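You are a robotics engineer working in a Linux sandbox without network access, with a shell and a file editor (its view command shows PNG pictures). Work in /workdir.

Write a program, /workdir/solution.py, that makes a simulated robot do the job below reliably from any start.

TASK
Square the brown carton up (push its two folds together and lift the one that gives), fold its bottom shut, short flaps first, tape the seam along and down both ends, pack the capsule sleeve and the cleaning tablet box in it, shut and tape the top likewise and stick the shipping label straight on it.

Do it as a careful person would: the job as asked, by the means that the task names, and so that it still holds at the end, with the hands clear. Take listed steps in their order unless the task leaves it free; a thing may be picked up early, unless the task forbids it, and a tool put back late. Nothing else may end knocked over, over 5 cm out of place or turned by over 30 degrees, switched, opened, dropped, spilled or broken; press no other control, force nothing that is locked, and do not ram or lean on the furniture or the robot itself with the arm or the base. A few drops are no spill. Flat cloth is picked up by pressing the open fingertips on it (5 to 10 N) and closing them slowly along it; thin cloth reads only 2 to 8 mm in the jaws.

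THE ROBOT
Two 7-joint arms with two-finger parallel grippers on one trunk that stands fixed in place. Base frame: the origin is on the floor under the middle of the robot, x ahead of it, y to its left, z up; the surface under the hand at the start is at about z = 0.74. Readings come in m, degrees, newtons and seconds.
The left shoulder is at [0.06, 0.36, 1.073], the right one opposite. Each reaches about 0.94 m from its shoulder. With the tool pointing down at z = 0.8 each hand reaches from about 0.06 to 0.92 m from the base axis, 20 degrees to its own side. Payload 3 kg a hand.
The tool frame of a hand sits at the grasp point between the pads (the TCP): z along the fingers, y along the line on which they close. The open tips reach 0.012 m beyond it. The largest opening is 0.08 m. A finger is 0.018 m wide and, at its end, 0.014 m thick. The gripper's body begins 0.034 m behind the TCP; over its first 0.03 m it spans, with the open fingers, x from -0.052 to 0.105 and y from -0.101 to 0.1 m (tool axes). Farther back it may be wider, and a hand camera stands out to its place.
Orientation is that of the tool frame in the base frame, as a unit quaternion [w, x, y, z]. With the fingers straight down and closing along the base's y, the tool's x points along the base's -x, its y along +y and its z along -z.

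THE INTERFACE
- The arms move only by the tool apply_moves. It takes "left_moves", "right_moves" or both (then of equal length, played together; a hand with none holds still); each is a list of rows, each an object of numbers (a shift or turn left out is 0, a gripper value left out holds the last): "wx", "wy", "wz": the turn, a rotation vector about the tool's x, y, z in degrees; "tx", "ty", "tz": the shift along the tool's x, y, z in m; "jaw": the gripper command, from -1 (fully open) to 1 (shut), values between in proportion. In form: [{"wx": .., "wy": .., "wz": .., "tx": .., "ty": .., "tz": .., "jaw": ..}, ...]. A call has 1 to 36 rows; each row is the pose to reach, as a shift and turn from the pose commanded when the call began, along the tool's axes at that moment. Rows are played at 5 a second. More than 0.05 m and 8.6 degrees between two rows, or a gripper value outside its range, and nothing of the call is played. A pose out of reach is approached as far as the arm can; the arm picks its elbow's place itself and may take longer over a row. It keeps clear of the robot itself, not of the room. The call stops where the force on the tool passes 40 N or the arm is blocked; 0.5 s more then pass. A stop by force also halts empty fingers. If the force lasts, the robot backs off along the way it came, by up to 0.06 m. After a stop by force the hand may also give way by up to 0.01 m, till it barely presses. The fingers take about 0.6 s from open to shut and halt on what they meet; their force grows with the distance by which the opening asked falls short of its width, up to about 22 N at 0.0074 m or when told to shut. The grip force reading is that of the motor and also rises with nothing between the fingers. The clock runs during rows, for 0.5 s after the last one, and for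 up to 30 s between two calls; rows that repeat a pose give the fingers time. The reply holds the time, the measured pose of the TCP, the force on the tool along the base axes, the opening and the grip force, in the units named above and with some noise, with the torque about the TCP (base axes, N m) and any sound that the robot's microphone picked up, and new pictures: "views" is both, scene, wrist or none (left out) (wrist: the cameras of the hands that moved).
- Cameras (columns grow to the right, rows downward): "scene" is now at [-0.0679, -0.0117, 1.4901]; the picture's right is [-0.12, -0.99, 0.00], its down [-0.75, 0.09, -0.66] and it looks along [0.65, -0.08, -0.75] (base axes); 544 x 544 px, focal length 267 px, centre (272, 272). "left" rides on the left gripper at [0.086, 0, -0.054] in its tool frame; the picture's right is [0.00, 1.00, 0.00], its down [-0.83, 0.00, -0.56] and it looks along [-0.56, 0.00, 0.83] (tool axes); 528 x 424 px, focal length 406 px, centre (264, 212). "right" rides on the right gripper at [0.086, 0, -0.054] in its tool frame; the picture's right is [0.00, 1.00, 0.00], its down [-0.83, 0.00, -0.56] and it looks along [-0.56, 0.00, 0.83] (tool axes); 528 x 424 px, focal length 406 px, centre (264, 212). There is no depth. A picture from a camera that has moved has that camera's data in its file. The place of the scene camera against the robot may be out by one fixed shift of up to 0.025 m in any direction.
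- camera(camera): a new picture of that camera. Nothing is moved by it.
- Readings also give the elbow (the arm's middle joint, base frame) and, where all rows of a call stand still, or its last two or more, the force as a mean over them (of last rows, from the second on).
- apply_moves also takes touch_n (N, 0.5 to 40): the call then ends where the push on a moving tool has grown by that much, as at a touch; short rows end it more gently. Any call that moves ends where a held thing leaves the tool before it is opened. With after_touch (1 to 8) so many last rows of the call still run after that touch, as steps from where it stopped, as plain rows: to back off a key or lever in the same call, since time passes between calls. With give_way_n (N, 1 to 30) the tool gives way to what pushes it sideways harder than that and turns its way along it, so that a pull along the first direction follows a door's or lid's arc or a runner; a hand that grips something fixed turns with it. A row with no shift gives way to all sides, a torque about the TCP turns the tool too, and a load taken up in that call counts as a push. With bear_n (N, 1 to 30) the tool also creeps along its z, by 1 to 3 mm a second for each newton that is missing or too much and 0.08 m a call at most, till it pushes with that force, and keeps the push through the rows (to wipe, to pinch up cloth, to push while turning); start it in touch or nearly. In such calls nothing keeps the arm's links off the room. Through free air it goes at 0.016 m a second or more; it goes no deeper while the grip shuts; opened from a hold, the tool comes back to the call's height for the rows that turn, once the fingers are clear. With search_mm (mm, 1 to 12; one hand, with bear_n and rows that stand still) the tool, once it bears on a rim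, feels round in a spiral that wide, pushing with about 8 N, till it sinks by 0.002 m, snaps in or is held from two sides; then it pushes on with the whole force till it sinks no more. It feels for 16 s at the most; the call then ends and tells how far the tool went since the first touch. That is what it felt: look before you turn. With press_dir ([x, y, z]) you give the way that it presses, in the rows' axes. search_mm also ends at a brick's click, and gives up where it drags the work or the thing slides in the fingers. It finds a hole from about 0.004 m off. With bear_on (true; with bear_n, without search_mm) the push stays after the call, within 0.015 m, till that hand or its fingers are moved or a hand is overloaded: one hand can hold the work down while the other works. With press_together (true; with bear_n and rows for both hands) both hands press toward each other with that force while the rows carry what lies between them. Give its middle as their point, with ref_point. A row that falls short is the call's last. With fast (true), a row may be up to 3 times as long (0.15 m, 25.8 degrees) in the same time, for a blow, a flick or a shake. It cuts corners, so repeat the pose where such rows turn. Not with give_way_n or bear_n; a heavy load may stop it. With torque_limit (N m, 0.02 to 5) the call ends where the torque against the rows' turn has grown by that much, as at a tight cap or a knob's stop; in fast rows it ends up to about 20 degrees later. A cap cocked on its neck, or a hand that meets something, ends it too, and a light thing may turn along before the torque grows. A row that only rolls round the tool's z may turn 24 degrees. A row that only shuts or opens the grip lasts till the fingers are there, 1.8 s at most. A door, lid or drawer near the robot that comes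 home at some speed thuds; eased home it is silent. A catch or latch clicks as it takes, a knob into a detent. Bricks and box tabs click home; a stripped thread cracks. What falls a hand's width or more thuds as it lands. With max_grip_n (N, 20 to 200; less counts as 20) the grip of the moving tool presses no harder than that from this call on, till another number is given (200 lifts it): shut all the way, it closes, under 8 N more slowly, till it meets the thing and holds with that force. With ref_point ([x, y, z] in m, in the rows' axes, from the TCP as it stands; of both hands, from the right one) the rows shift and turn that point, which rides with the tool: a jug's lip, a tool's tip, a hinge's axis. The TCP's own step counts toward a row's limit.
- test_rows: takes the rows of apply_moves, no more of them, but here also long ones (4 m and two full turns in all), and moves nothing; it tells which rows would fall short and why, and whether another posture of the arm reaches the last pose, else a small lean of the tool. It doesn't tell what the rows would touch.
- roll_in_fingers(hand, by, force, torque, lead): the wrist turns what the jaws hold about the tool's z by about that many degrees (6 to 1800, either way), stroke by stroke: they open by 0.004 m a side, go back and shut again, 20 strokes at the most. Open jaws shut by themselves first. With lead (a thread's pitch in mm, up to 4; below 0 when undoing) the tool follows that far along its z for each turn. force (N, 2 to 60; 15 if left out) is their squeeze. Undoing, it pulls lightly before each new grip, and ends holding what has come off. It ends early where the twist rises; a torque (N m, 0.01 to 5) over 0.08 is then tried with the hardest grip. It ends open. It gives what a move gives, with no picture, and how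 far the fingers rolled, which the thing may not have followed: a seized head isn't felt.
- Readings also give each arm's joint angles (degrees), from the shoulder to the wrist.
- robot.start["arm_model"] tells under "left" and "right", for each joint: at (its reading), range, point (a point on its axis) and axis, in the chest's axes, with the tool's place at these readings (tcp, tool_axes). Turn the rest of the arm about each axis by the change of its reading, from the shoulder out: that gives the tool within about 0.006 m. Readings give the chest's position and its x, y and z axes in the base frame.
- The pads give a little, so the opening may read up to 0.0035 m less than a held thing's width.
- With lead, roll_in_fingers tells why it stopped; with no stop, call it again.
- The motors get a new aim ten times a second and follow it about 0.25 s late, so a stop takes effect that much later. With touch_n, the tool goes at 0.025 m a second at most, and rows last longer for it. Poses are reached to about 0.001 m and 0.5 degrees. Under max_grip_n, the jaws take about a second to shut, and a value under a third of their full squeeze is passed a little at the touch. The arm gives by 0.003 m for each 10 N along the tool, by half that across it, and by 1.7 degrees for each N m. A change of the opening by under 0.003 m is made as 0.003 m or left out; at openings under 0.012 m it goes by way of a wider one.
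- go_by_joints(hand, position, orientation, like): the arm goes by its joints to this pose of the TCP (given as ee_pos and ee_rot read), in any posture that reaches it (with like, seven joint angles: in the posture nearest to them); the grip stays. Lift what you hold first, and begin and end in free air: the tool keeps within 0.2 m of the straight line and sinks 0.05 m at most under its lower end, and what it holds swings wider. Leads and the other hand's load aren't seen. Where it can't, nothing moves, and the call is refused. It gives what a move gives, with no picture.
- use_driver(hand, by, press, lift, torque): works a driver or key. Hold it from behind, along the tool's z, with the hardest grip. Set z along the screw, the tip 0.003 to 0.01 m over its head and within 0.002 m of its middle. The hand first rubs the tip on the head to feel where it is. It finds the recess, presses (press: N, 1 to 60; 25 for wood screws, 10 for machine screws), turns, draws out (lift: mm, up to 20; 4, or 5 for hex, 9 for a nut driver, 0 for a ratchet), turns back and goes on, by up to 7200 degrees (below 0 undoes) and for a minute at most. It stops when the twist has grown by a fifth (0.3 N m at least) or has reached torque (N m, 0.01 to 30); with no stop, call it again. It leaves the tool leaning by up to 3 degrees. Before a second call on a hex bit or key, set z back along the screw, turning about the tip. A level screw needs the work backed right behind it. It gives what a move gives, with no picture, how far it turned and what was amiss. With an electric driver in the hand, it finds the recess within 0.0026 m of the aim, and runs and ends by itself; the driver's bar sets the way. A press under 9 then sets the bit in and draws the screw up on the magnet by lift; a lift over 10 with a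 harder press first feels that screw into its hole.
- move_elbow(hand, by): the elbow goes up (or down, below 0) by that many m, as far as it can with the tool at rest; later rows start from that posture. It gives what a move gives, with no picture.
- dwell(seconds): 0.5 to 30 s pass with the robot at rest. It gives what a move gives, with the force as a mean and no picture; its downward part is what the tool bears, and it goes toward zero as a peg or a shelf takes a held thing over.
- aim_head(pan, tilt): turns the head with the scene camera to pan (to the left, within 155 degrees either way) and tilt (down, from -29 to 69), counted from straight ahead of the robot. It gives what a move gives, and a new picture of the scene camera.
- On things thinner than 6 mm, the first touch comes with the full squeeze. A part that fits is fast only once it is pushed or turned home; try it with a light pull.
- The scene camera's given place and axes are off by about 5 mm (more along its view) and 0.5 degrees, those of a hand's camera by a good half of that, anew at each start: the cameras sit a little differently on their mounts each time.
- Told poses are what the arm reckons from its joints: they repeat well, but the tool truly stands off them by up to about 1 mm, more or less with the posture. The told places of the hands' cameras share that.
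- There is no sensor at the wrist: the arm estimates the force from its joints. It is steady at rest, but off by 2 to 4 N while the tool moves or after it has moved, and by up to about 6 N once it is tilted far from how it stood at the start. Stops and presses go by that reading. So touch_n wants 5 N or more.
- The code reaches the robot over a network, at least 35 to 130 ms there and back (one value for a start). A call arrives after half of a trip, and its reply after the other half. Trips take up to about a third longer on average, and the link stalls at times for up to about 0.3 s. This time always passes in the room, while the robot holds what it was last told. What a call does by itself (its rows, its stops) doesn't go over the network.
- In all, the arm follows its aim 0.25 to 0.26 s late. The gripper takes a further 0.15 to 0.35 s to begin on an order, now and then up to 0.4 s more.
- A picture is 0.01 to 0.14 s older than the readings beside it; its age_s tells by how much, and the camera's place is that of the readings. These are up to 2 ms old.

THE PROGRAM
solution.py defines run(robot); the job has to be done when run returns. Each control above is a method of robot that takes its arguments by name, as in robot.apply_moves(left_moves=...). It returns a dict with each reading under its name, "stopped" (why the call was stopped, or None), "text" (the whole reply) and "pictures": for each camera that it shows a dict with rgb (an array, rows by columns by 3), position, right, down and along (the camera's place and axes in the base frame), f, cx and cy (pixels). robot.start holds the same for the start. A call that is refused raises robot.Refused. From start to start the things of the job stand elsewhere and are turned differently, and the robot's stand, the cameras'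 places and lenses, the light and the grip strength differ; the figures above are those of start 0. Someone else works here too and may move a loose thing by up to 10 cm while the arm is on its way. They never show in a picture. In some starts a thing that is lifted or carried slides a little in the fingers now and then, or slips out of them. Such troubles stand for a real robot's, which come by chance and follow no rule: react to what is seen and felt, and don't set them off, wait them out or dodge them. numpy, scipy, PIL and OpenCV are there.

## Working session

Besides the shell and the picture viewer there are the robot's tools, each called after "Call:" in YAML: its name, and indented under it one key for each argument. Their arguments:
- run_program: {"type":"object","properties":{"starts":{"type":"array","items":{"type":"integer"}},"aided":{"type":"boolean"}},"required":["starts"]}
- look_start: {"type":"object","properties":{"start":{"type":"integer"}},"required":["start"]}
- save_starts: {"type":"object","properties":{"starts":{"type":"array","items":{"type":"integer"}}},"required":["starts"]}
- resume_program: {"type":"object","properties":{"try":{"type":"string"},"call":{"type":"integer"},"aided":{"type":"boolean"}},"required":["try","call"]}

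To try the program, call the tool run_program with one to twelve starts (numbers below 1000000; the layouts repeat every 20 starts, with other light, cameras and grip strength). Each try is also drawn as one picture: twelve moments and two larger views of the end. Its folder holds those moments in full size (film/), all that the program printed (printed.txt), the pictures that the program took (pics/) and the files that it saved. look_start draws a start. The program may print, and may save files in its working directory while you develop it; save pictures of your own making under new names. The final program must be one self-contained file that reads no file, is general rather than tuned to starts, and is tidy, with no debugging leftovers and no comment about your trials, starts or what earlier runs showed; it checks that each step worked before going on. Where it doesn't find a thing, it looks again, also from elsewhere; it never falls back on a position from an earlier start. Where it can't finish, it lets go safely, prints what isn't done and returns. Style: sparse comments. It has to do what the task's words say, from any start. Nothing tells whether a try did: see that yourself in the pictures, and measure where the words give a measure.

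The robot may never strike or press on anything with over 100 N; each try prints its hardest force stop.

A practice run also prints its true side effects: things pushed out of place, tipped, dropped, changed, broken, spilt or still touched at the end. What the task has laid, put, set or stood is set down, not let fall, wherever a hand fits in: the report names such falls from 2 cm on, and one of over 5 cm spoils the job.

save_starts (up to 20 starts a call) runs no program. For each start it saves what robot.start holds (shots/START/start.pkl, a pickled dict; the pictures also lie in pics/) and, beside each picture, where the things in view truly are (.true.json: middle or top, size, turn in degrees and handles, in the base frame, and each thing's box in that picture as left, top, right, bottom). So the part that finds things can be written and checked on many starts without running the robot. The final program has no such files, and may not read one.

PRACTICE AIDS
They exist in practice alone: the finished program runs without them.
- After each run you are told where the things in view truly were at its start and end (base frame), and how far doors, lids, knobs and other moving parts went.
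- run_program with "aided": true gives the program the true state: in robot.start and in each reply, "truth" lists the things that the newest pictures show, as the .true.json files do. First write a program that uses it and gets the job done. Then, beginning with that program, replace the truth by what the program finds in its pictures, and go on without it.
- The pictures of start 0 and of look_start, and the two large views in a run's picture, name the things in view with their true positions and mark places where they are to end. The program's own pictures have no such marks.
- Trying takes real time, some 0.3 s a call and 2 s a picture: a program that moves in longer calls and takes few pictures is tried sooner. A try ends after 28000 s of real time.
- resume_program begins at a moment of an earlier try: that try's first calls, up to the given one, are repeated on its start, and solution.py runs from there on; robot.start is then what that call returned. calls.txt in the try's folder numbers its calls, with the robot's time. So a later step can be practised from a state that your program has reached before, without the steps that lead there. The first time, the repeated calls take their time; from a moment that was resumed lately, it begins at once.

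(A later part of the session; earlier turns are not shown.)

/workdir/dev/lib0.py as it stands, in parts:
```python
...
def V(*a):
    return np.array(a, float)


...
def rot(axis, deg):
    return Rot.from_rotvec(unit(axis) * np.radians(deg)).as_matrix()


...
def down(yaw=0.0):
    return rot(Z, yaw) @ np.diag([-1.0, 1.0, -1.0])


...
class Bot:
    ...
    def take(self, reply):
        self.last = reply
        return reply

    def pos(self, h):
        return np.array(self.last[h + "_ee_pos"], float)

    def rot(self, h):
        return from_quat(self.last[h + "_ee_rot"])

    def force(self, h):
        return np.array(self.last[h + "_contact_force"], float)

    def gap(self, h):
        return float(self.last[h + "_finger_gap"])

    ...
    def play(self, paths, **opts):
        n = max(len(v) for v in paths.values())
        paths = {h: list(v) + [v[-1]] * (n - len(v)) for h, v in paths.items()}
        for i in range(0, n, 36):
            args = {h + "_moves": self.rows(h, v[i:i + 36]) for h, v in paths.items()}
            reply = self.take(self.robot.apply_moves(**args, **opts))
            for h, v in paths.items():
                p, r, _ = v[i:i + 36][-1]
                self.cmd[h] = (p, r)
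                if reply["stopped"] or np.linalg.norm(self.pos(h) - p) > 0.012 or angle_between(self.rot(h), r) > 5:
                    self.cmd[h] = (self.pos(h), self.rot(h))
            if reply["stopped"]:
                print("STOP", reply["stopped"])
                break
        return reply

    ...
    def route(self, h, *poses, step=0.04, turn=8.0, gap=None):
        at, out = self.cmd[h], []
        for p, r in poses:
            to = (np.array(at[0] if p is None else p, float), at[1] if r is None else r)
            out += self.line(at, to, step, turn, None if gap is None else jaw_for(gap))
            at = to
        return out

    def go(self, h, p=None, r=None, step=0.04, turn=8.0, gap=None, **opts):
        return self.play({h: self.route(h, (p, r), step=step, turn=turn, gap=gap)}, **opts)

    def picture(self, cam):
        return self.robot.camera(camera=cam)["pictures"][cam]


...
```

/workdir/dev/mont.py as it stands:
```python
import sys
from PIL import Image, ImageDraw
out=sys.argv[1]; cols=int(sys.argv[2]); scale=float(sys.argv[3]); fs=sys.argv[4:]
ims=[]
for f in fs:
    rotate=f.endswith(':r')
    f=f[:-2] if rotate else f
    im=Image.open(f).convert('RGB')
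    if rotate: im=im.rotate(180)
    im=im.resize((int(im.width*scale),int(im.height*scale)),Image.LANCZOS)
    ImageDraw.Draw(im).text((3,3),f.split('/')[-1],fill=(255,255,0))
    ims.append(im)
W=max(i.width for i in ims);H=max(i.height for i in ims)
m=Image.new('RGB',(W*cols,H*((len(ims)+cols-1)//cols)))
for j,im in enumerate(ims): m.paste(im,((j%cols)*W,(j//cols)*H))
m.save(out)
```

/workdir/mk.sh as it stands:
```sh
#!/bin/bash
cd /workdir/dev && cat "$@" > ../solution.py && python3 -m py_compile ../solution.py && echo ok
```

```bash
cd /workdir && cat > dev/crop.py <<'EOF'
import sys
from PIL import Image, ImageDraw
out=sys.argv[1]; cols=int(sys.argv[2]); scale=float(sys.argv[3]); box=eval(sys.argv[4]); fs=sys.argv[5:]
ims=[]
for f in fs:
    im=Image.open(f).convert('RGB').crop(box)
    im=im.resize((int(im.width*scale),int(im.height*scale)),Image.LANCZOS)
    ImageDraw.Draw(im).text((3,3),f.split('/')[-1],fill=(255,255,0))
    ims.append(im)
W=max(i.width for i in ims);H=max(i.height for i in ims)
m=Image.new('RGB',(W*cols,H*((len(ims)+cols-1)//cols)))
for j,im in enumerate(ims): m.paste(im,((j%cols)*W,(j//cols)*H))
m.save(out)
EOF
python3 dev/crop.py pics/a.png 3 2.5 "(200,260,400,390)" $(ls runs/006_start14/pics/*scene.png | sed -n '3,8p')
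```

```text
(no output)
```

View /workdir/pics/a.png

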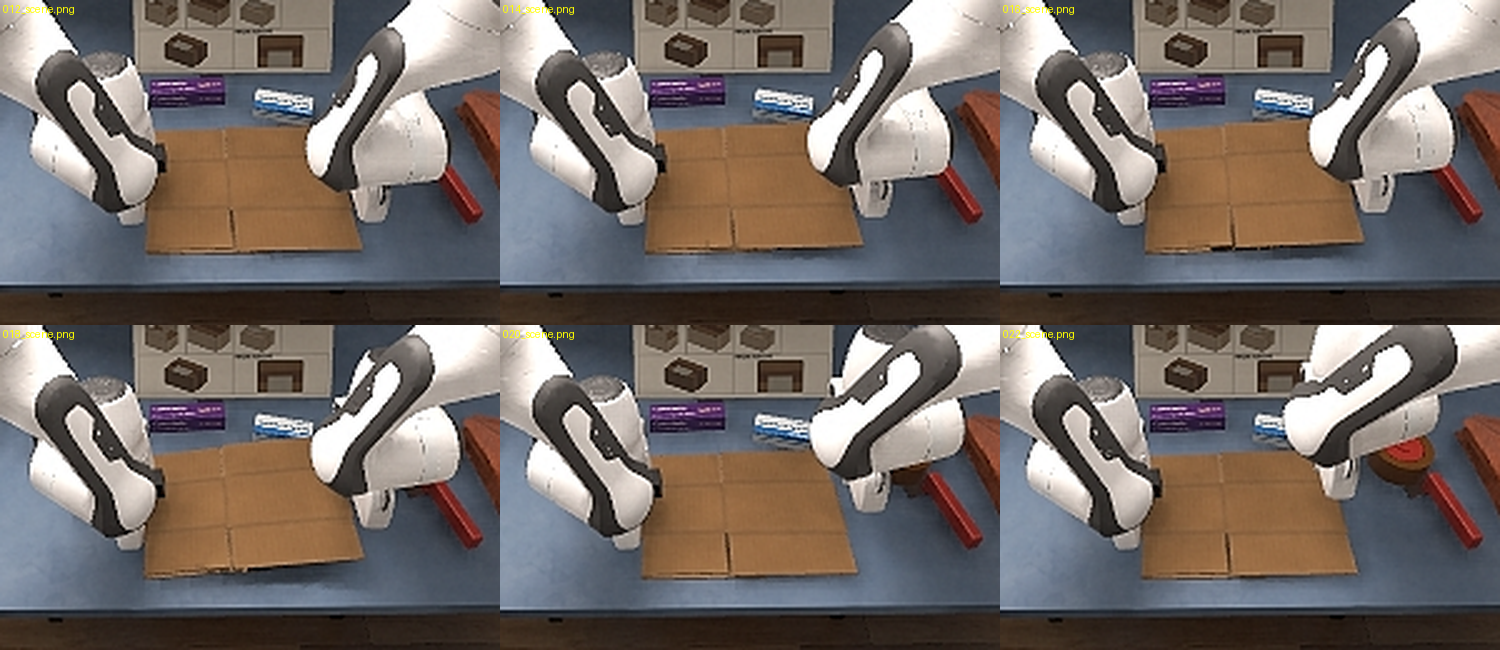

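```bash
cd /workdir/dev && cat > dbg0.py <<'EOF'

def truth(b, cam=None):
    r = b.robot.camera(camera=cam) if cam else b.last
    return {t["name"].replace("brown carton ", ""): t for t in r.get("truth", [])}


def report(b, tag, cam="scene"):
    T = truth(b, cam)
    s = " ".join(f"{''.join(w[0] for w in n.replace(' flap','').split())}={t['now']:.0f}" for n, t in sorted(T.items()) if "now" in t)
    c = T.get("brown carton")
    print(f"[{tag}] t={b.last['time_s']:.0f} FL={b.force(L)} FR={b.force(R)} {s}", (c["centre"], c["yaw"], c["tilt"]) if c else "")
    return T
EOF
cat > e1.py <<'EOF'

def run(robot):
    b = Bot(robot)
    zt = 0.74
    def tcp(corner, r):
        return corner - r @ V(-0.009, 0, 0.012)
    def state():
        T = truth(b)
        w = T.get("back wall") or {}
        return (w.get("now"), w.get("pivot"), b.force(R), b.force(L))
    for tl, hl, tr, hr in ((8, 0.003, 8, 0.009), (8, 0.003, 8, 0.0075), (8, 0.003, -8, 0.003), (20, 0.0075, 8, 0.009)):
        print("trial", tl, hl, tr, hr)
        rl = rot(X, -tl) @ down(-90)
        rr = rot(X, tr) @ down(90)
        cl = V(0.445, 0.07, zt + hl)
        cr = V(0.445, -0.298, zt + hr)
        b.play({L: b.route(L, (tcp(cl, rl) + V(0, 0, 0.03), rl), (tcp(cl, rl), rl), gap=0), R: b.route(R, (tcp(cr, rr) + V(0, 0, 0.03), rr), (tcp(cr, rr), rr), gap=0)})
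        b.go(L, tcp(cl - V(0, 0.02, 0), rl), step=0.004)
        for k in range(12):
            b.go(R, b.cmd[R][0] + V(0, 0.002 if k else 0.009, 0))
            print(b.pos(R) + rr @ V(-0.009, 0, 0.012), state())
            if b.force(R)[1] < -22:
                break
        p0 = b.cmd[R][0]
        for k in range(1, 4):
            b.go(R, p0 + V(0, 0.0003 * k * k, 0.004 * k))
            print(" up", state())
        report(b, "lifted")
        if state()[0] < 175:
            break
        b.go(R, p0)
        b.go(R, p0 - V(0, 0.02, 0))
EOF
../mk.sh lib0.py dbg0.py e1.py
```

```text
ok
```

Call:
run_program:
  starts: [14]
  aided: true

```text
start 14: the program ran to its end; ended at 14 s after 14 calls; force stops 0; side effects: order carton is still touched; order carton right is still touched; order carton back is still touched; order carton left is still touched; picture: runs/007_start14/film.png
truly, at the start (base frame, m): capsule sleeve middle [0.65, -0.02, 0.76], turned -87.0 degrees; brown carton inside top [0.4, -0.05, 0.813], turned -90.0 degrees; cleaning tablet box middle [0.61, -0.207, 0.757], turned 77.0 degrees; shipping label middle [0.595, 0.21, 0.815], turned -90.0 degrees; long dark post middle [0.615, 0.405, 0.832], turned -90.0 degrees; label feeder middle [0.621, 0.21, 0.777], turned -90.0 degrees; long dark post middle [0.615, 0.455, 0.832], turned -90.0 degrees; short pale post middle [0.615, 0.505, 0.818], turned -90.0 degrees; brown carton back top flap middle [0.531, -0.19, 0.751], turned to 0.0 degrees (shut 90.0, open 0.0); post rack middle [0.615, 0.48, 0.758], turned -90.0 degrees; brown carton back wall middle [0.445, -0.19, 0.751], turned to 178.0 degrees (shut 90.0, open 0.0); short pale post middle [0.615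, 0.555, 0.818], turned -90.0 degrees; red tape gun middle [0.509, -0.426, 0.769], turned 10.0 degrees; brown carton back bottom flap middle [0.359, -0.19, 0.751], turned to 0.0 degrees (shut 90.0, open 0.0); brown carton front top flap middle [0.531, -0.05, 0.742], turned to 0.0 degrees (shut 90.0, open 0.0); brown carton left top flap middle [0.527, -0.02, 0.748], turned to 0.0 degrees (shut 90.0, open 0.0)
truly, at the end (base frame, m): capsule sleeve middle [0.65, -0.02, 0.76], turned -87.0 degrees; brown carton inside top [0.4, -0.042, 0.813], turned -91.0 degrees; cleaning tablet box middle [0.61, -0.207, 0.757], turned 77.0 degrees; shipping label middle [0.595, 0.21, 0.815], turned -90.0 degrees; brown carton left wall middle [0.445, -0.011, 0.754], turned to 7.1 degrees (shut 90.0, open 0.0); brown carton right wall middle [0.443, -0.212, 0.75], turned to 7.1 degrees (shut 90.0, open 0.0); brown carton back wall middle [0.443, -0.181, 0.763], turned to 172.9 degrees (shut 90.0, open 0.0); brown carton left bottom flap middle [0.362, -0.01, 0.754], turned to 0.0 degrees (shut 90.0, open 0.0); brown carton left top flap middle [0.527, -0.012, 0.754], turned to 0.0 degrees (shut 90.0, open 0.0); brown carton right top flap middle [0.525, -0.212, 0.75], turned to -0.0 degrees (shut 90.0, open 0.0); brown carton right bottom flap middle [0.361, -0.211, 0.75], turned to -0.0 degrees (shut 90.0, open 0.0); brown carton back top flap middle [0.53, -0.182, 0.763], turned to 0.0 degrees (shut 90.0, open 0.0); brown carton front bottom flap middle [0.358, -0.041, 0.742], turned to 0.0 degrees (shut 90.0, open 0.0); brown carton back bottom flap middle [0.357, -0.18, 0.763], turned to 0.0 degrees (shut 90.0, open 0.0); red tape gun middle [0.509, -0.426, 0.769], turned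 10.0 degrees; label feeder middle [0.621, 0.21, 0.777], turned -90.0 degrees
truly, parts that move: brown carton back top flap turns from 90 (shut) to 0 (open) degrees: 0 at the start, 0 to 0 on the way, 0 at the end; brown carton back wall turns from 90 (shut) to 0 (open) degrees: 178 at the start, 172.9 to 178 on the way, 172.9 at the end; brown carton back bottom flap turns from 90 (shut) to 0 (open) degrees: 0 at the start, 0 to 0 on the way, 0 at the end; brown carton front top flap turns from 90 (shut) to 0 (open) degrees: 0 at the start, 0 to 0 on the way, 0 at the end; brown carton left top flap turns from 90 (shut) to 0 (open) degrees: 0 at the start, 0 to 0 on the way, 0 at the end; brown carton left wall turns from 90 (shut) to 0 (open) degrees: 2 at the start, 2 to 7.1 on the way, 7.1 at the end; brown carton left bottom flap turns from 90 (shut) to 0 (open) degrees: 0 at the start, 0 to 0 on the way, 0 at the end; brown carton front bottom flap turns from 90 (shut) to 0 (open) degrees: 0 at the start, 0 to 0 on the way, 0 at the end
trial 8 0.003 8 0.009
[ 0.4445 -0.2893  0.7491] (178.0, [0.445, -0.29, 0.749], array([-1.2, -1.8,  1. ]), array([-1.8,  1.2, -1.2]))
[ 0.4444 -0.2882  0.7491] (178.0, [0.443, -0.289, 0.749], array([-0.9, -4.2,  1. ]), array([-2.2,  2.9, -1.1]))
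[ 0.4443 -0.287   0.7489] (178.0, [0.443, -0.288, 0.749], array([-0.7, -6.7,  0.6]), array([-2.2,  5.4, -0.5]))
[ 0.4444 -0.2858  0.7491] (178.0, [0.443, -0.287, 0.749], array([ -0.1, -10. ,   0.9]), array([-2.9,  8.1, -0.2]))
[ 0.4446 -0.2847  0.7491] (178.0, [0.443, -0.285, 0.749], array([  0.5, -11.9,   1.4]), array([-2.7, 10.7,  0. ]))
[ 0.4447 -0.2834  0.7493] (177.9, [0.443, -0.284, 0.749], array([  0.2, -15.7,   1.9]), array([-2.9, 13. ,  0.9]))
[ 0.4448 -0.2829  0.7494] (177.9, [0.443, -0.284, 0.749], array([  0.2, -18.2,   2.3]), array([-2.8, 15.5,  1.4]))
[ 0.4452 -0.2817  0.7495] (177.8, [0.443, -0.283, 0.749], array([  0. , -22.7,   3. ]), array([-3.3, 17. ,  1.7]))
 up (176.5, [0.443, -0.283, 0.752], array([  0.5, -19.7,   3.1]), array([-2.7, 17. ,  1.2]))
 up (174.7, [0.442, -0.282, 0.757], array([  0.4, -21.3,   4.1]), array([-3. , 17.8,  1.7]))
 up (173.0, [0.442, -0.281, 0.761], array([  1.3, -23.4,   3.6]), array([-3. , 19.6,  1.3]))
[lifted] t=14 FL=[-3.  19.6  1.3] FR=[  1.3 -23.4   3.6] bb=0 bt=0 bw=173 fb=0 ft=0 lb=0 lt=0 lw=7 rb=-0
```

```bash
cd /workdir/dev && cat > e1.py <<'EOF'

def run(robot):
    b = Bot(robot)
    zt = 0.74
    def tcp(corner, r):
        return corner - r @ V(-0.009, 0, 0.012)
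    def state():
        T = truth(b)
        w = T.get("back wall") or {}
        return (w.get("now"), w.get("pivot"), b.pos(R) + rr @ V(-0.009, 0, 0.012), b.force(R), b.force(L))
    tl, hl, tr, hr = (8, 0.003, 8, 0.008)
    rl = rot(X, -tl) @ down(-90)
    rr = rot(X, tr) @ down(90)
    cl = V(0.445, 0.07, zt + hl)
    cr = V(0.445, -0.298, zt + hr)
    b.play({L: b.route(L, (tcp(cl, rl) + V(0, 0, 0.03), rl), (tcp(cl, rl), rl), gap=0), R: b.route(R, (tcp(cr, rr) + V(0, 0, 0.03), rr), (tcp(cr, rr), rr), gap=0)})
    b.go(L, tcp(cl - V(0, 0.02, 0), rl), step=0.004)
    for k in range(12):
        b.go(R, b.cmd[R][0] + V(0, 0.003 if k else 0.012, 0))
        print(state())
        if b.force(R)[1] < -20:
            break
    p0 = b.cmd[R][0]
    def arc(a):
        s = np.radians(a)
        return p0 + V(0, 0.14 * (1 - np.cos(s)), 0.14 * (np.sin(s) - 0.035)) + V(0, -0.008, -0.002) * np.clip((a - 5) / 20, 0, 1)
    last = 2
    for a in (5, 10, 15, 20, 30, 40, 50, 60):
        b.play({R: [(arc(k), rr, None) for k in np.linspace(last, a, 4)[1:]]})
        last = a
        print(a, state())
    report(b, "60")
    for k in range(6):
        b.go(R, b.cmd[R][0] + V(0, -0.012, -0.008), step=0.005)
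        print(state())
    report(b, "released")
    b.take(robot.dwell(seconds=10))
    report(b, "10 s")
EOF
../mk.sh lib0.py dbg0.py e1.py
```

```text
ok
```

Call:
run_program:
  starts: [14]
  aided: true

```text
start 14: the program ran to its end; ended at 37 s after 24 calls; force stops 2, the hardest at 59 N; side effects: none; picture: runs/008_start14/film.png
truly, at the start (base frame, m): capsule sleeve middle [0.65, -0.02, 0.76], turned -87.0 degrees; brown carton inside top [0.4, -0.05, 0.813], turned -90.0 degrees; cleaning tablet box middle [0.61, -0.207, 0.757], turned 77.0 degrees; shipping label middle [0.595, 0.21, 0.815], turned -90.0 degrees; long dark post middle [0.615, 0.405, 0.832], turned -90.0 degrees; label feeder middle [0.621, 0.21, 0.777], turned -90.0 degrees; long dark post middle [0.615, 0.455, 0.832], turned -90.0 degrees; short pale post middle [0.615, 0.505, 0.818], turned -90.0 degrees; brown carton back top flap middle [0.531, -0.19, 0.751], turned to 0.0 degrees (shut 90.0, open 0.0); post rack middle [0.615, 0.48, 0.758], turned -90.0 degrees; brown carton back wall middle [0.445, -0.19, 0.751], turned to 178.0 degrees (shut 90.0, open 0.0); short pale post middle [0.615, 0.555, 0.818], turned -90.0 degrees; red tape gun middle [0.509, -0.426, 0.769], turned 10.0 degrees; brown carton back bottom flap middle [0.359, -0.19, 0.751], turned to 0.0 degrees (shut 90.0, open 0.0); brown carton front top flap middle [0.531, -0.05, 0.742], turned to 0.0 degrees (shut 90.0, open 0.0); brown carton left top flap middle [0.527, -0.02, 0.748], turned to 0.0 degrees (shut 90.0, open 0.0)
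truly, at the end (base frame, m): capsule sleeve middle [0.65, -0.02, 0.76], turned -87.0 degrees; brown carton inside top [0.4, -0.048, 0.813], turned -90.0 degrees; cleaning tablet box middle [0.61, -0.207, 0.757], turned 77.0 degrees; shipping label middle [0.595, 0.21, 0.815], turned -90.0 degrees; brown carton left wall middle [0.445, -0.013, 0.77], turned to 20.7 degrees (shut 90.0, open 0.0); brown carton right wall middle [0.443, -0.214, 0.767], turned to 20.7 degrees (shut 90.0, open 0.0); brown carton left top flap middle [0.527, -0.013, 0.77], turned to 0.0 degrees (shut 90.0, open 0.0); brown carton left bottom flap middle [0.362, -0.012, 0.77], turned to 0.0 degrees (shut 90.0, open 0.0); brown carton back wall middle [0.444, -0.179, 0.795], turned to 159.3 degrees (shut 90.0, open 0.0); brown carton right top flap middle [0.526, -0.215, 0.767], turned to -0.0 degrees (shut 90.0, open 0.0); brown carton right bottom flap middle [0.361, -0.213, 0.767], turned to -0.0 degrees (shut 90.0, open 0.0); brown carton front bottom flap middle [0.358, -0.047, 0.742], turned to 0.0 degrees (shut 90.0, open 0.0); brown carton back top flap middle [0.53, -0.179, 0.795], turned to 0.0 degrees (shut 90.0, open 0.0); brown carton back bottom flap middle [0.357, -0.178, 0.795], turned to 0.0 degrees (shut 90.0, open 0.0); red tape gun middle [0.509, -0.426, 0.769], turned 10.0 degrees; label feeder middle [0.621, 0.21, 0.777], turned -90.0 degrees
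truly, parts that move: brown carton back top flap turns from 90 (shut) to 0 (open) degrees: 0 at the start, 0 to 0 on the way, 0 at the end; brown carton back wall turns from 90 (shut) to 0 (open) degrees: 178 at the start, 121.4 to 178 on the way, 159.3 at the end; brown carton back bottom flap turns from 90 (shut) to 0 (open) degrees: 0 at the start, 0 to 0 on the way, 0 at the end; brown carton front top flap turns from 90 (shut) to 0 (open) degrees: 0 at the start, 0 to 0 on the way, 0 at the end; brown carton left top flap turns from 90 (shut) to 0 (open) degrees: 0 at the start, 0 to 0 on the way, 0 at the end; brown carton left wall turns from 90 (shut) to 0 (open) degrees: 2 at the start, 2 to 58.6 on the way, 20.7 at the end; brown carton left bottom flap turns from 90 (shut) to 0 (open) degrees: 0 at the start, 0 to 0 on the way, 0 at the end; brown carton front bottom flap turns from 90 (shut) to 0 (open) degrees: 0 at the start, 0 to 0 on the way, 0 at the end
 1.9]))
(178.0, [0.444, -0.285, 0.749], array([ 0.4438, -0.2845,  0.7498]), array([ -0.2, -13.9,   1.8]), array([-2.2, 11.8,  3. ]))
(178.0, [0.443, -0.284, 0.749], array([ 0.4437, -0.2827,  0.7491]), array([  0.2, -20.4,   2. ]), array([-2.2, 14.3,  2.2]))
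5 (174.7, [0.443, -0.283, 0.757], array([ 0.4433, -0.2823,  0.7571]), array([  0.3, -18.5,   2.7]), array([-2.6, 14.1,  2.6]))
10 (170.1, [0.443, -0.282, 0.768], array([ 0.4434, -0.2809,  0.7681]), array([  0. , -12.7,   3.2]), array([-2. , 13.9,  1.4]))
15 (165.1, [0.444, -0.28, 0.78], array([ 0.4438, -0.279 ,  0.7801]), array([ -0.4, -11.4,   2.6]), array([-2.7, 13. ,  2.5]))
20 (160.3, [0.444, -0.277, 0.791], array([ 0.4437, -0.2766,  0.7911]), array([-0.1, -9.6,  3.4]), array([-2.4, 11.1,  1.8]))
30 (150.7, [0.444, -0.269, 0.812], array([ 0.4439, -0.2684,  0.8128]), array([ 1.9, -6.5,  2.8]), array([-2.5,  9.2,  1.8]))
40 (140.0, [0.444, -0.255, 0.833], array([ 0.4441, -0.254 ,  0.8338]), array([ 0.7, -7.7,  5.5]), array([-2.8,  9.4,  2.4]))
50 (129.4, [0.444, -0.237, 0.851], array([ 0.4443, -0.2364,  0.8519]), array([-0.5, -6.5,  6. ]), array([-2. ,  9.1,  1.3]))
STOP stopped in row 3 (left hand): the force on the tool passed its limit at 40 N (the readings are from after the stop); the commanded pose is now the measured one
60 (121.5, [0.443, -0.221, 0.864], array([ 0.4446, -0.2201,  0.8645]), array([-0.5, -3.4,  1.2]), array([-2. ,  2.9,  0.1]))
[60] t=19 FL=[-2.   2.9  0.1] FR=[-0.5 -3.4  1.2] bb=0 bt=0 bw=121 fb=0 ft=0 lb=0 lt=0 lw=59 rb=-0 ([0.445, -0.048, 0.742], -90.0, 0)
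(127.0, [0.443, -0.232, 0.856], array([ 0.4454, -0.2317,  0.8564]), array([ 0.3, -1.4,  2. ]), array([-2.7,  1.3,  0.4]))
(134.6, [0.443, -0.245, 0.848], array([ 0.4451, -0.2441,  0.8489]), array([-0.7,  0.2,  0.9]), array([-2.6,  1.4,  0.5]))
(159.3, [0.443, -0.279, 0.793], array([ 0.445 , -0.2557,  0.84  ]), array([-0.1,  0.2,  1.1]), array([-2.4, -0.1, -0.2]))
(159.3, [0.443, -0.279, 0.793], array([ 0.4454, -0.2677,  0.8321]), array([0.9, 0.4, 0.9]), array([-2.3, -0.3, -0.3]))
(159.3, [0.443, -0.279, 0.793], array([ 0.4451, -0.2795,  0.8244]), array([-0.9, -0.4,  1. ]), array([-2.3, -0.3, -0.2]))
(159.3, [0.443, -0.279, 0.793], array([ 0.4448, -0.292 ,  0.8165]), array([-0.2, -0.9,  1. ]), array([-2.3, -0.2, -0.2]))
[released] t=26 FL=[-2.3 -0.2 -0.2] FR=[-0.2 -0.9  1. ] bb=0 bt=0 bw=159 fb=0 ft=0 lb=0 lt=0 lw=21 rb=-0 
[10 s] t=37 FL=[-2.3 -0.3 -0.2] FR=[ 0.  -0.7  1.2] bb=0 bt=0 bw=159 fb=0 ft=0 lb=0 lt=0 lw=21 rb=-0
```

```bash
cd /workdir && head -8 runs/008_start14/printed.txt | cut -c1-250; head -5 runs/008_start14/calls.txt
```

```text
STOP stopped in row 13 (left hand): the force on the tool passed its limit at 59 N (the readings are from after the stop); the commanded pose is now the measured one
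(178.0, [0.444, -0.288, 0.749], array([ 0.4438, -0.2879,  0.7497]), array([-1. , -6.6,  1.2]), array([-2.4,  4.7,  0.7]))
(178.0, [0.444, -0.287, 0.749], array([ 0.4439, -0.2861,  0.7497]), array([-0.8, -9.5,  2.2]), array([-2.4,  8. ,  1.9]))
(178.0, [0.444, -0.285, 0.749], array([ 0.4438, -0.2845,  0.7498]), array([ -0.2, -13.9,   1.8]), array([-2.2, 11.8,  3. ]))
(178.0, [0.443, -0.284, 0.749], array([ 0.4437, -0.2827,  0.7491]), array([  0.2, -20.4,   2. ]), array([-2.2, 14.3,  2.2]))
5 (174.7, [0.443, -0.283, 0.757], array([ 0.4433, -0.2823,  0.7571]), array([  0.3, -18.5,   2.7]), array([-2.6, 14.1,  2.6]))
10 (170.1, [0.443, -0.282, 0.768], array([ 0.4434, -0.2809,  0.7681]), array([  0. , -12.7,   3.2]), array([-2. , 13.9,  1.4]))
15 (165.1, [0.444, -0.28, 0.78], array([ 0.4438, -0.279 ,  0.7801]), array([ -0.4, -11.4,   2.6]), array([-2.7, 13. ,  2.5]))
1 3.5 s apply_moves
2 5.3 s apply_moves
3 6.1 s apply_moves
4 7.0 s apply_moves
5 7.8 s apply_moves
```

```bash
cd /workdir/dev && python3 - <<'EOF'
s=open('lib0.py').read()
s=s.replace('''    def picture(self, cam):''','''    def sync(self, *hands):
        for h in hands:
            self.cmd[h] = (self.pos(h), self.rot(h))

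    def glide(self, h, *poses, speed=0.04, gap=None):
        path = self.route(h, *poses, step=speed, gap=gap)
        a, (p, r, jaw) = (path[-2] if len(path) > 1 else self.cmd[h]), path[-1]
        s = Slerp([0, 1], Rot.from_matrix([a[1], r]))
        return path[:-1] + [(a[0] + (p - a[0]) * k, s(k).as_matrix(), jaw) for k in (0.6, 0.9, 1.0)]

    def move(self, h, *poses, speed=0.04, gap=None, **opts):
        self.sync(h)
        return self.play({h: self.glide(h, *poses, speed=speed, gap=gap)}, **opts)

    def move2(self, left, right, speed=0.04, gaps=(None, None), **opts):
        self.sync(L, R)
        return self.play({L: self.glide(L, *left, speed=speed, gap=gaps[0]), R: self.glide(R, *right, speed=speed, gap=gaps[1])}, **opts)

    def picture(self, cam):''')
s=s.replace('print("STOP", reply["stopped"])','print("STOP", reply["stopped"][:90])')
s=s.replace('''        return self.robot.camera(camera=cam)["pictures"][cam]''','''        return self.robot.camera(camera=cam)["pictures"][cam]''')
open('lib0.py','w').write(s)
EOF
cat > e1.py <<'EOF'

def ramp(x, a, b):
    return float(np.clip((x - a) / (b - a), 0, 1))


def run(robot):
    b = Bot(robot)
    zt = 0.74
    HOOK = V(0, -0.04, 0.012)
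    def state():
        T = truth(b)
        w = T.get("back wall") or {}
        return f'{180 - w.get("now", 0):.1f} {w.get("pivot")} {b.pos(R) + b.rot(R) @ HOOK} {b.force(R)} {b.force(L)}'
    def left(y, tilt):
        r = rot(X, -tilt) @ down(-90)
        return V(0.445, y, zt + 0.0008 + 0.018 * np.sin(np.radians(tilt))) - r @ V(-0.009, 0, 0.012), r
    def right(p, tilt):
        r = rot(X, tilt) @ down(0)
        return p - r @ HOOK, r
    pl, rl = left(0.06, 8)
    pr, rr = right(V(0.445, -0.298, zt + 0.008), 7)
    b.move2([(pl + 0.02 * Z, rl)], [(pr + 0.02 * Z, rr)], gaps=(0, 0.08))
    b.move2([(pl, rl)], [(pr, rr)], speed=0.006)
    b.go(L, *left(0.05, 8), step=0.004)
    for k in range(12):
        b.go(R, b.cmd[R][0] + V(0, 0.003 if k else 0.012, 0))
        if b.force(R)[1] < -20:
            break
    print(state(), b.gap(R))
    c0 = b.cmd[R][0] + rr @ HOOK
    squeeze = c0[1] + 0.29
    def arc(a):
        s = np.radians(a)
        shift = -0.06 * ramp(a, 20, 75)
        p = c0 + V(0, 0.14 * (1 - np.cos(s)) + shift, 0.14 * (np.sin(s) - 0.035))
        p += V(0, -squeeze + 0.003, 0) * ramp(a, 5, 30) + V(0, 0, -0.006) * ramp(a, 30, 65)
        return left(0.05 + shift + 0.06 * ramp(a, 78, 100), 8 + 22 * ramp(a, 30, 65)), right(p, 7 - 4 * ramp(a, 40, 70))
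    last = 2
    for a in (10, 20, 30, 40, 50, 60, 70, 78, 90, 100, 110, 120, 128):
        ps = [arc(k) for k in np.linspace(last, a, 5)[1:]]
        rep = b.play({L: [(*q[0], None) for q in ps], R: [(*q[1], None) for q in ps]})
        last = a
        print(a, state())
        if a in (70, 128):
            report(b, "pic")
        if rep["stopped"]:
            return
    for a in (118, 108, 98, 90):
        ps = [arc(k) for k in np.linspace(last, a, 3)[1:]]
        b.play({R: [(*q[1], None) for q in ps]})
        last = a
        print(a, state())
    b.go(R, b.cmd[R][0] + V(0, -0.02, 0.03), step=0.005)
    report(b, "released")
EOF
../mk.sh lib0.py dbg0.py e1.py
```

```text
ok
```

Call:
run_program:
  starts: [14]
  aided: true

```text
start 14: the program ran to its end; ended at 16 s after 12 calls; force stops 1, the hardest at 40 N; side effects: order carton right is still touched; order carton back is still touched; order carton left is still touched; picture: runs/009_start14/film.png
truly, at the start (base frame, m): capsule sleeve middle [0.65, -0.02, 0.76], turned -87.0 degrees; brown carton inside top [0.4, -0.05, 0.813], turned -90.0 degrees; cleaning tablet box middle [0.61, -0.207, 0.757], turned 77.0 degrees; shipping label middle [0.595, 0.21, 0.815], turned -90.0 degrees; long dark post middle [0.615, 0.405, 0.832], turned -90.0 degrees; label feeder middle [0.621, 0.21, 0.777], turned -90.0 degrees; long dark post middle [0.615, 0.455, 0.832], turned -90.0 degrees; short pale post middle [0.615, 0.505, 0.818], turned -90.0 degrees; brown carton back top flap middle [0.531, -0.19, 0.751], turned to 0.0 degrees (shut 90.0, open 0.0); post rack middle [0.615, 0.48, 0.758], turned -90.0 degrees; brown carton back wall middle [0.445, -0.19, 0.751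], turned to 178.0 degrees (shut 90.0, open 0.0); short pale post middle [0.615, 0.555, 0.818], turned -90.0 degrees; red tape gun middle [0.509, -0.426, 0.769], turned 10.0 degrees; brown carton back bottom flap middle [0.359, -0.19, 0.751], turned to 0.0 degrees (shut 90.0, open 0.0); brown carton front top flap middle [0.531, -0.05, 0.742], turned to 0.0 degrees (shut 90.0, open 0.0); brown carton left top flap middle [0.527, -0.02, 0.748], turned to 0.0 degrees (shut 90.0, open 0.0)
truly, at the end (base frame, m): capsule sleeve middle [0.65, -0.02, 0.76], turned -87.0 degrees; brown carton inside top [0.401, -0.064, 0.815], turned -90.0 degrees; cleaning tablet box middle [0.61, -0.207, 0.757], turned 77.0 degrees; shipping label middle [0.595, 0.21, 0.815], turned -90.0 degrees; brown carton back wall middle [0.445, -0.181, 0.826], turned to 146.2 degrees (shut 90.0, open 0.0); brown carton left wall middle [0.446, -0.022, 0.785], turned to 33.8 degrees (shut 90.0, open 0.0); brown carton right bottom flap middle [0.362, -0.224, 0.784], turned to -0.0 degrees (shut 90.0, open 0.0); brown carton back bottom flap middle [0.358, -0.18, 0.826], turned to 0.0 degrees (shut 90.0, open 0.0); brown carton back top flap middle [0.531, -0.181, 0.826], turned to 0.0 degrees (shut 90.0, open 0.0); brown carton left bottom flap middle [0.363, -0.022, 0.785], turned to 0.0 degrees (shut 90.0, open 0.0); brown carton left top flap middle [0.528, -0.023, 0.785], turned to 0.0 degrees (shut 90.0, open 0.0); brown carton front bottom flap middle [0.359, -0.065, 0.743], turned to 0.0 degrees (shut 90.0, open 0.0); red tape gun middle [0.509, -0.426, 0.769], turned 10.0 degrees; label feeder middle [0.621, 0.21, 0.777], turned -90.0 degrees; leaflet middle [0.819, -0.12, 0.873], turned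 -90.0 degrees; folded orange t-shirt middle [0.521, -0.635, 0.791], turned -90.0 degrees
truly, parts that move: brown carton back top flap turns from 90 (shut) to 0 (open) degrees: 0 at the start, 0 to 0 on the way, 0 at the end; brown carton back wall turns from 90 (shut) to 0 (open) degrees: 178 at the start, 146.2 to 178 on the way, 146.2 at the end; brown carton back bottom flap turns from 90 (shut) to 0 (open) degrees: 0 at the start, 0 to 0 on the way, 0 at the end; brown carton front top flap turns from 90 (shut) to 0 (open) degrees: 0 at the start, 0 to 0.1 on the way, 0.1 at the end; brown carton left top flap turns from 90 (shut) to 0 (open) degrees: 0 at the start, 0 to 0 on the way, 0 at the end; brown carton left wall turns from 90 (shut) to 0 (open) degrees: 2 at the start, 2 to 33.9 on the way, 33.8 at the end; brown carton left bottom flap turns from 90 (shut) to 0 (open) degrees: 0 at the start, 0 to 0 on the way, 0 at the end; brown carton front bottom flap turns from 90 (shut) to 0 (open) degrees: 0 at the start, 0 to 0 on the way, 0 at the end
2.0 [0.444, -0.283, 0.749] [ 0.4444 -0.2819  0.748 ] [ -1.3 -22.9   2.5] [-1.3 18.3  1.8] 0.0801
10 10.0 [0.444, -0.281, 0.768] [ 0.4447 -0.2805  0.7677] [  0.1 -18.1   3.6] [-1.8 17.8  2.7]
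20 20.0 [0.445, -0.278, 0.792] [ 0.445  -0.2771  0.7912] [  0.2 -11.9   3.6] [-1.9 12.8  0.8]
30 29.3 [0.444, -0.281, 0.813] [ 0.4442 -0.2806  0.8132] [ 1.5 -5.1  3.4] [-1.9  8.3 -0.8]
STOP stopped in row 4 (left hand): the force on the tool passed its limit at 40 N (the readings
40 33.8 [0.444, -0.281, 0.825] [ 0.4442 -0.2804  0.8253] [-0.4 -2.   2.8] [-0.2  4.7 -2.9]
```

```bash
cd /workdir && ls runs/009_start14/film; python3 dev/crop.py pics/a.png 2 2 "(100,130,450,420)" $(ls runs/009_start14/film/*.png | sed -n '9p;12p')
```

```text
00_0s.png
01_0s.png
02_5s.png
03_5s.png
04_5s.png
05_11s.png
06_11s.png
07_16s.png
08_16s.png
09_16s.png
10_16s.png
11_16s.png
```

View /workdir/pics/a.png

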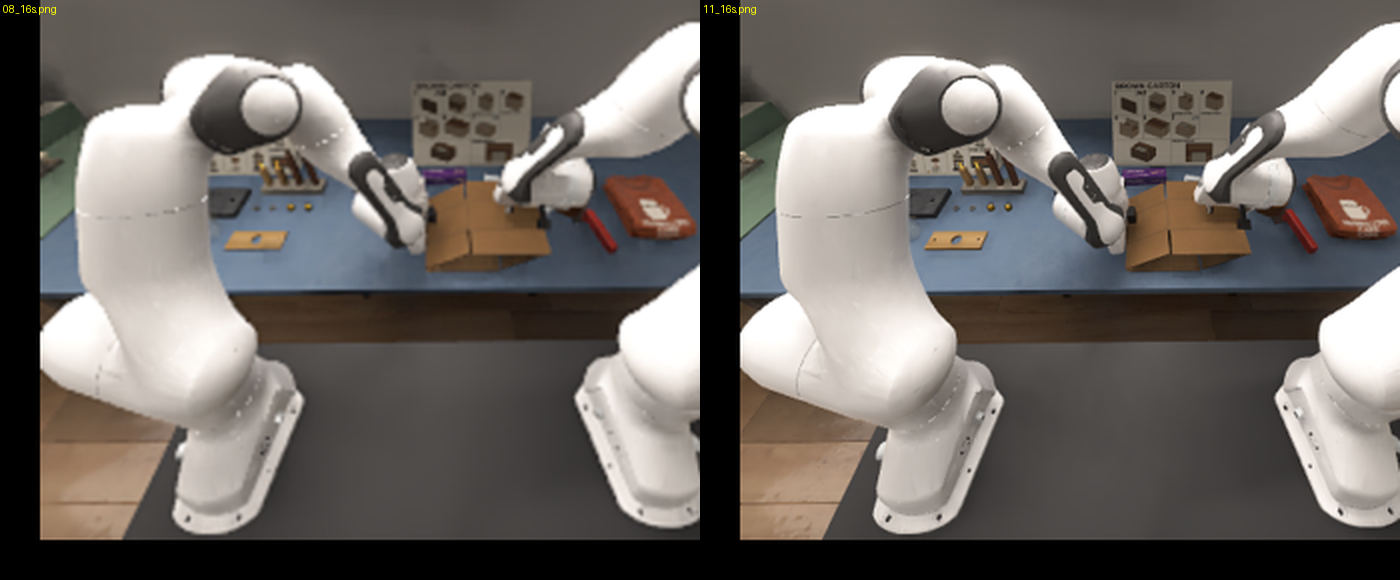

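```bash
cd /workdir/dev && python3 - <<'EOF'
s=open('e1.py').read()
s=s.replace("def left(y, tilt):","def left(y, tilt, up=0):").replace("zt + 0.0008 +","zt + up + 0.0008 +")
s=s.replace("8 + 22 * ramp(a, 30, 65))","8 + 22 * ramp(a, 30, 65), 0.003 * ramp(a, 15, 30))")
s=s.replace("{b.force(R)} {b.force(L)}'","{b.force(R)} {b.force(L)} {b.pos(L) + b.rot(L) @ V(0.009, 0, 0.012)} {(T.get(\"front bottom flap\") or {}).get(\"pivot\")}'")
open('e1.py','w').write(s)
EOF
../mk.sh lib0.py dbg0.py e1.py
```

```text
ok
```

Call:
run_program:
  starts: [14]
  aided: true

```text
start 14: the program ran to its end; ended at 36 s after 29 calls; force stops 0; side effects: none; picture: runs/010_start14/film.png
truly, at the start (base frame, m): capsule sleeve middle [0.65, -0.02, 0.76], turned -87.0 degrees; brown carton inside top [0.4, -0.05, 0.813], turned -90.0 degrees; cleaning tablet box middle [0.61, -0.207, 0.757], turned 77.0 degrees; shipping label middle [0.595, 0.21, 0.815], turned -90.0 degrees; long dark post middle [0.615, 0.405, 0.832], turned -90.0 degrees; label feeder middle [0.621, 0.21, 0.777], turned -90.0 degrees; long dark post middle [0.615, 0.455, 0.832], turned -90.0 degrees; short pale post middle [0.615, 0.505, 0.818], turned -90.0 degrees; brown carton back top flap middle [0.531, -0.19, 0.751], turned to 0.0 degrees (shut 90.0, open 0.0); post rack middle [0.615, 0.48, 0.758], turned -90.0 degrees; brown carton back wall middle [0.445, -0.19, 0.751], turned to 178.0 degrees (shut 90.0, open 0.0); short pale post middle [0.615, 0.555, 0.818], turned -90.0 degrees; red tape gun middle [0.509, -0.426, 0.769], turned 10.0 degrees; brown carton back bottom flap middle [0.359, -0.19, 0.751], turned to 0.0 degrees (shut 90.0, open 0.0); brown carton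 front top flap middle [0.531, -0.05, 0.742], turned to 0.0 degrees (shut 90.0, open 0.0); brown carton left top flap middle [0.527, -0.02, 0.748], turned to 0.0 degrees (shut 90.0, open 0.0)
truly, at the end (base frame, m): brown carton middle [0.445, -0.142, 0.742], turned -90.0 degrees; capsule sleeve middle [0.65, -0.02, 0.76], turned -87.0 degrees; shipping label middle [0.595, 0.21, 0.815], turned -90.0 degrees; brown carton back wall middle [0.445, -0.17, 0.883], turned to 101.6 degrees (shut 90.0, open 0.0); brown carton back bottom flap middle [0.359, -0.17, 0.883], turned to 0.0 degrees (shut 90.0, open 0.0); brown carton back top flap middle [0.531, -0.17, 0.883], turned to 0.0 degrees (shut 90.0, open 0.0); brown carton left wall middle [0.446, -0.054, 0.813], turned to 78.4 degrees (shut 90.0, open 0.0); brown carton left bottom flap middle [0.363, -0.054, 0.813], turned to 0.0 degrees (shut 90.0, open 0.0); brown carton right bottom flap middle [0.362, -0.257, 0.812], turned to -0.0 degrees (shut 90.0, open 0.0); brown carton left top flap middle [0.528, -0.055, 0.813], turned to 0.0 degrees (shut 90.0, open 0.0); brown carton front bottom flap middle [0.359, -0.142, 0.742], turned to 0.0 degrees (shut 90.0, open 0.0); label feeder middle [0.621, 0.21, 0.777], turned -90.0 degrees; red tape gun middle [0.509, -0.426, 0.769], turned 10.0 degrees; leaflet middle [0.819, -0.12, 0.873], turned -90.0 degrees; long dark post middle [0.615, 0.405, 0.832], turned -90.0 degrees
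truly, parts that move: brown carton back top flap turns from 90 (shut) to 0 (open) degrees: 0 at the start, 0 to 0 on the way, 0 at the end; brown carton back wall turns from 90 (shut) to 0 (open) degrees: 178 at the start, 45 to 178 on the way, 101.6 at the end; brown carton back bottom flap turns from 90 (shut) to 0 (open) degrees: 0 at the start, 0 to 0 on the way, 0 at the end; brown carton front top flap turns from 90 (shut) to 0 (open) degrees: 0 at the start, 0 to 0 on the way, 0 at the end; brown carton left top flap turns from 90 (shut) to 0 (open) degrees: 0 at the start, 0 to 0 on the way, 0 at the end; brown carton left wall turns from 90 (shut) to 0 (open) degrees: 2 at the start, 2 to 135 on the way, 78.4 at the end; brown carton left bottom flap turns from 90 (shut) to 0 (open) degrees: 0 at the start, 0 to 0 on the way, 0 at the end; brown carton front bottom flap turns from 90 (shut) to 0 (open) degrees: 0 at the start, 0 to 0 on the way, 0 at the end
[0.4446 0.0724 0.7408] [0.394, -0.046, 0.742]
30 28.4 [0.445, -0.282, 0.813] [ 0.4451 -0.2813  0.8132] [ 1.4 -5.4  3.7] [-1.2  7.2 -3.9] [0.4454 0.0597 0.7424] [0.394, -0.059, 0.744]
40 40.4 [0.446, -0.279, 0.832] [ 0.4459 -0.278   0.8317] [ 0.2 -4.8  3.9] [-0.6  9.3 -3.7] [0.4455 0.0485 0.7431] [0.395, -0.07, 0.744]
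50 50.6 [0.445, -0.272, 0.849] [ 0.445  -0.2718  0.8486] [-1.7 -5.9  5. ] [-2.9  9.4 -1.1] [0.4452 0.0379 0.7431] [0.394, -0.08, 0.745]
60 60.2 [0.446, -0.264, 0.862] [ 0.446  -0.2636  0.8627] [-2.1 -9.5 11.5] [-1.  11.9 -5.5] [0.4457 0.0269 0.7419] [0.395, -0.09, 0.746]
70 70.8 [0.447, -0.252, 0.874] [ 0.4474 -0.251   0.8748] [ 0.3 -9.3 18.6] [ 0.4 14.3 -7.9] [0.4456 0.0161 0.7412] [0.396, -0.101, 0.746]
[pic] t=21 FL=[ 0.4 14.3 -7.9] FR=[ 0.3 -9.3 18.6] bb=0 bt=0 bw=109 fb=0 ft=0 lb=0 lt=0 lw=71 rb=-0 ([0.446, -0.101, 0.746], -90.0, 2)
78 79.2 [0.447, -0.238, 0.88] [ 0.4472 -0.2373  0.881 ] [ 0.2 -6.8 19.7] [ 0.5 12.1 -8.9] [0.4454 0.0108 0.7406] [0.396, -0.107, 0.746]
90 87.1 [0.446, -0.208, 0.883] [ 0.4462 -0.2076  0.8839] [ 1.8 -2.1 13.5] [-0.6  0.5 -2.1] [0.4446 0.0384 0.7439] [0.395, -0.101, 0.742]
100 97.2 [0.446, -0.183, 0.882] [ 0.4462 -0.1827  0.883 ] [-0.4 -0.4 17.7] [-0.2  1.3 -0.8] [0.445  0.0659 0.7436] [0.395, -0.101, 0.742]
110 107.8 [0.446, -0.158, 0.877] [ 0.4461 -0.1577  0.8781] [-0.1  2.5 18.3] [-0.2  1.3 -0.8] [0.4451 0.0658 0.7436] [0.395, -0.101, 0.742]
120 124.6 [0.445, -0.138, 0.86] [ 0.4451 -0.1374  0.8624] [-0.9 -0.4  8.7] [-0.2  3.  -2.1] [0.4454 0.0662 0.7432] [0.395, -0.115, 0.744]
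128 135.0 [0.447, -0.126, 0.849] [ 0.4467 -0.1259  0.8521] [ -1.5 -18.4  15.8] [  0.4  18.9 -10. ] [0.4468 0.0699 0.7416] [0.396, -0.119, 0.748]
[pic] t=29 FL=[  0.4  18.9 -10. ] FR=[ -1.5 -18.4  15.8] bb=0 bt=0 bw=45 fb=0 ft=0 lb=0 lt=0 lw=135 rb=-0 rt=-0 rw=135 
118 124.9 [0.444, -0.144, 0.858] [ 0.4446 -0.1404  0.8627] [-0.2  1.6  5.1] [-1.6  2.7 -1.3] [0.4452 0.0654 0.7437] [0.394, -0.124, 0.742]
108 117.8 [0.444, -0.167, 0.867] [ 0.4445 -0.1639  0.8719] [0.6 2.5 2.7] [-1.5  2.7 -1. ] [0.4453 0.0658 0.7436] [0.394, -0.132, 0.742]
98 111.4 [0.445, -0.191, 0.874] [ 0.4449 -0.1875  0.8782] [0.1 3.3 7.4] [-1.5  2.8 -1. ] [0.4453 0.0657 0.7436] [0.394, -0.142, 0.742]
90 103.4 [0.445, -0.209, 0.88] [ 0.445  -0.2066  0.8839] [-3.5  4.8 14.3] [-1.4  2.7 -1. ] [0.4451 0.0658 0.7437] [0.394, -0.142, 0.742]
[released] t=36 FL=[-1.2  2.4 -1.2] FR=[0.2 0.  1.5] bb=0 bt=0 bw=102 fb=0 ft=0 lb=0 lt=0 lw=78 rb=-0 ([0.445, -0.142, 0.742], -90.0, 0)
```

```bash
cd /workdir/dev && cat ../runs/010_start14/calls.txt | tr '\n' ';' && cp e1.py sq_test.py && cat > e1.py <<'EOF'

def run(robot):
    b = Bot(robot)
    report(b, "start")
    b.move(L, (b.pos(L) + V(0, 0.05, 0.02), None))
    b.take(robot.dwell(seconds=20))
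    report(b, "held", None)
    b.go(R, b.cmd[R][0] + V(0, -0.02, 0.04), step=0.005)
    b.go(R, b.cmd[R][0] + V(0, 0, 0.04), step=0.02)
    report(b, "released", None)
    b.take(robot.dwell(seconds=20))
    report(b, "later", None)
EOF
../mk.sh lib0.py dbg0.py e1.py
```

```text
1 3.4 s apply_moves;2 5.2 s apply_moves;3 6.4 s apply_moves;4 7.3 s apply_moves;5 8.1 s apply_moves;6 8.9 s apply_moves;7 9.7 s apply_moves;8 10.6 s apply_moves;9 12.0 s apply_moves;10 13.4 s apply_moves;11 14.9 s apply_moves;12 16.3 s apply_moves;13 17.7 s apply_moves;14 19.1 s apply_moves;15 20.6 s apply_moves;16 20.7 s camera;17 22.1 s apply_moves;18 23.5 s apply_moves;19 25.0 s apply_moves;20 26.4 s apply_moves;21 27.8 s apply_moves;22 29.2 s apply_moves;23 29.4 s camera;24 30.4 s apply_moves;25 31.4 s apply_moves;26 32.4 s apply_moves;27 33.5 s apply_moves;28 35.7 s apply_moves;29 35.8 s camera;ok
```

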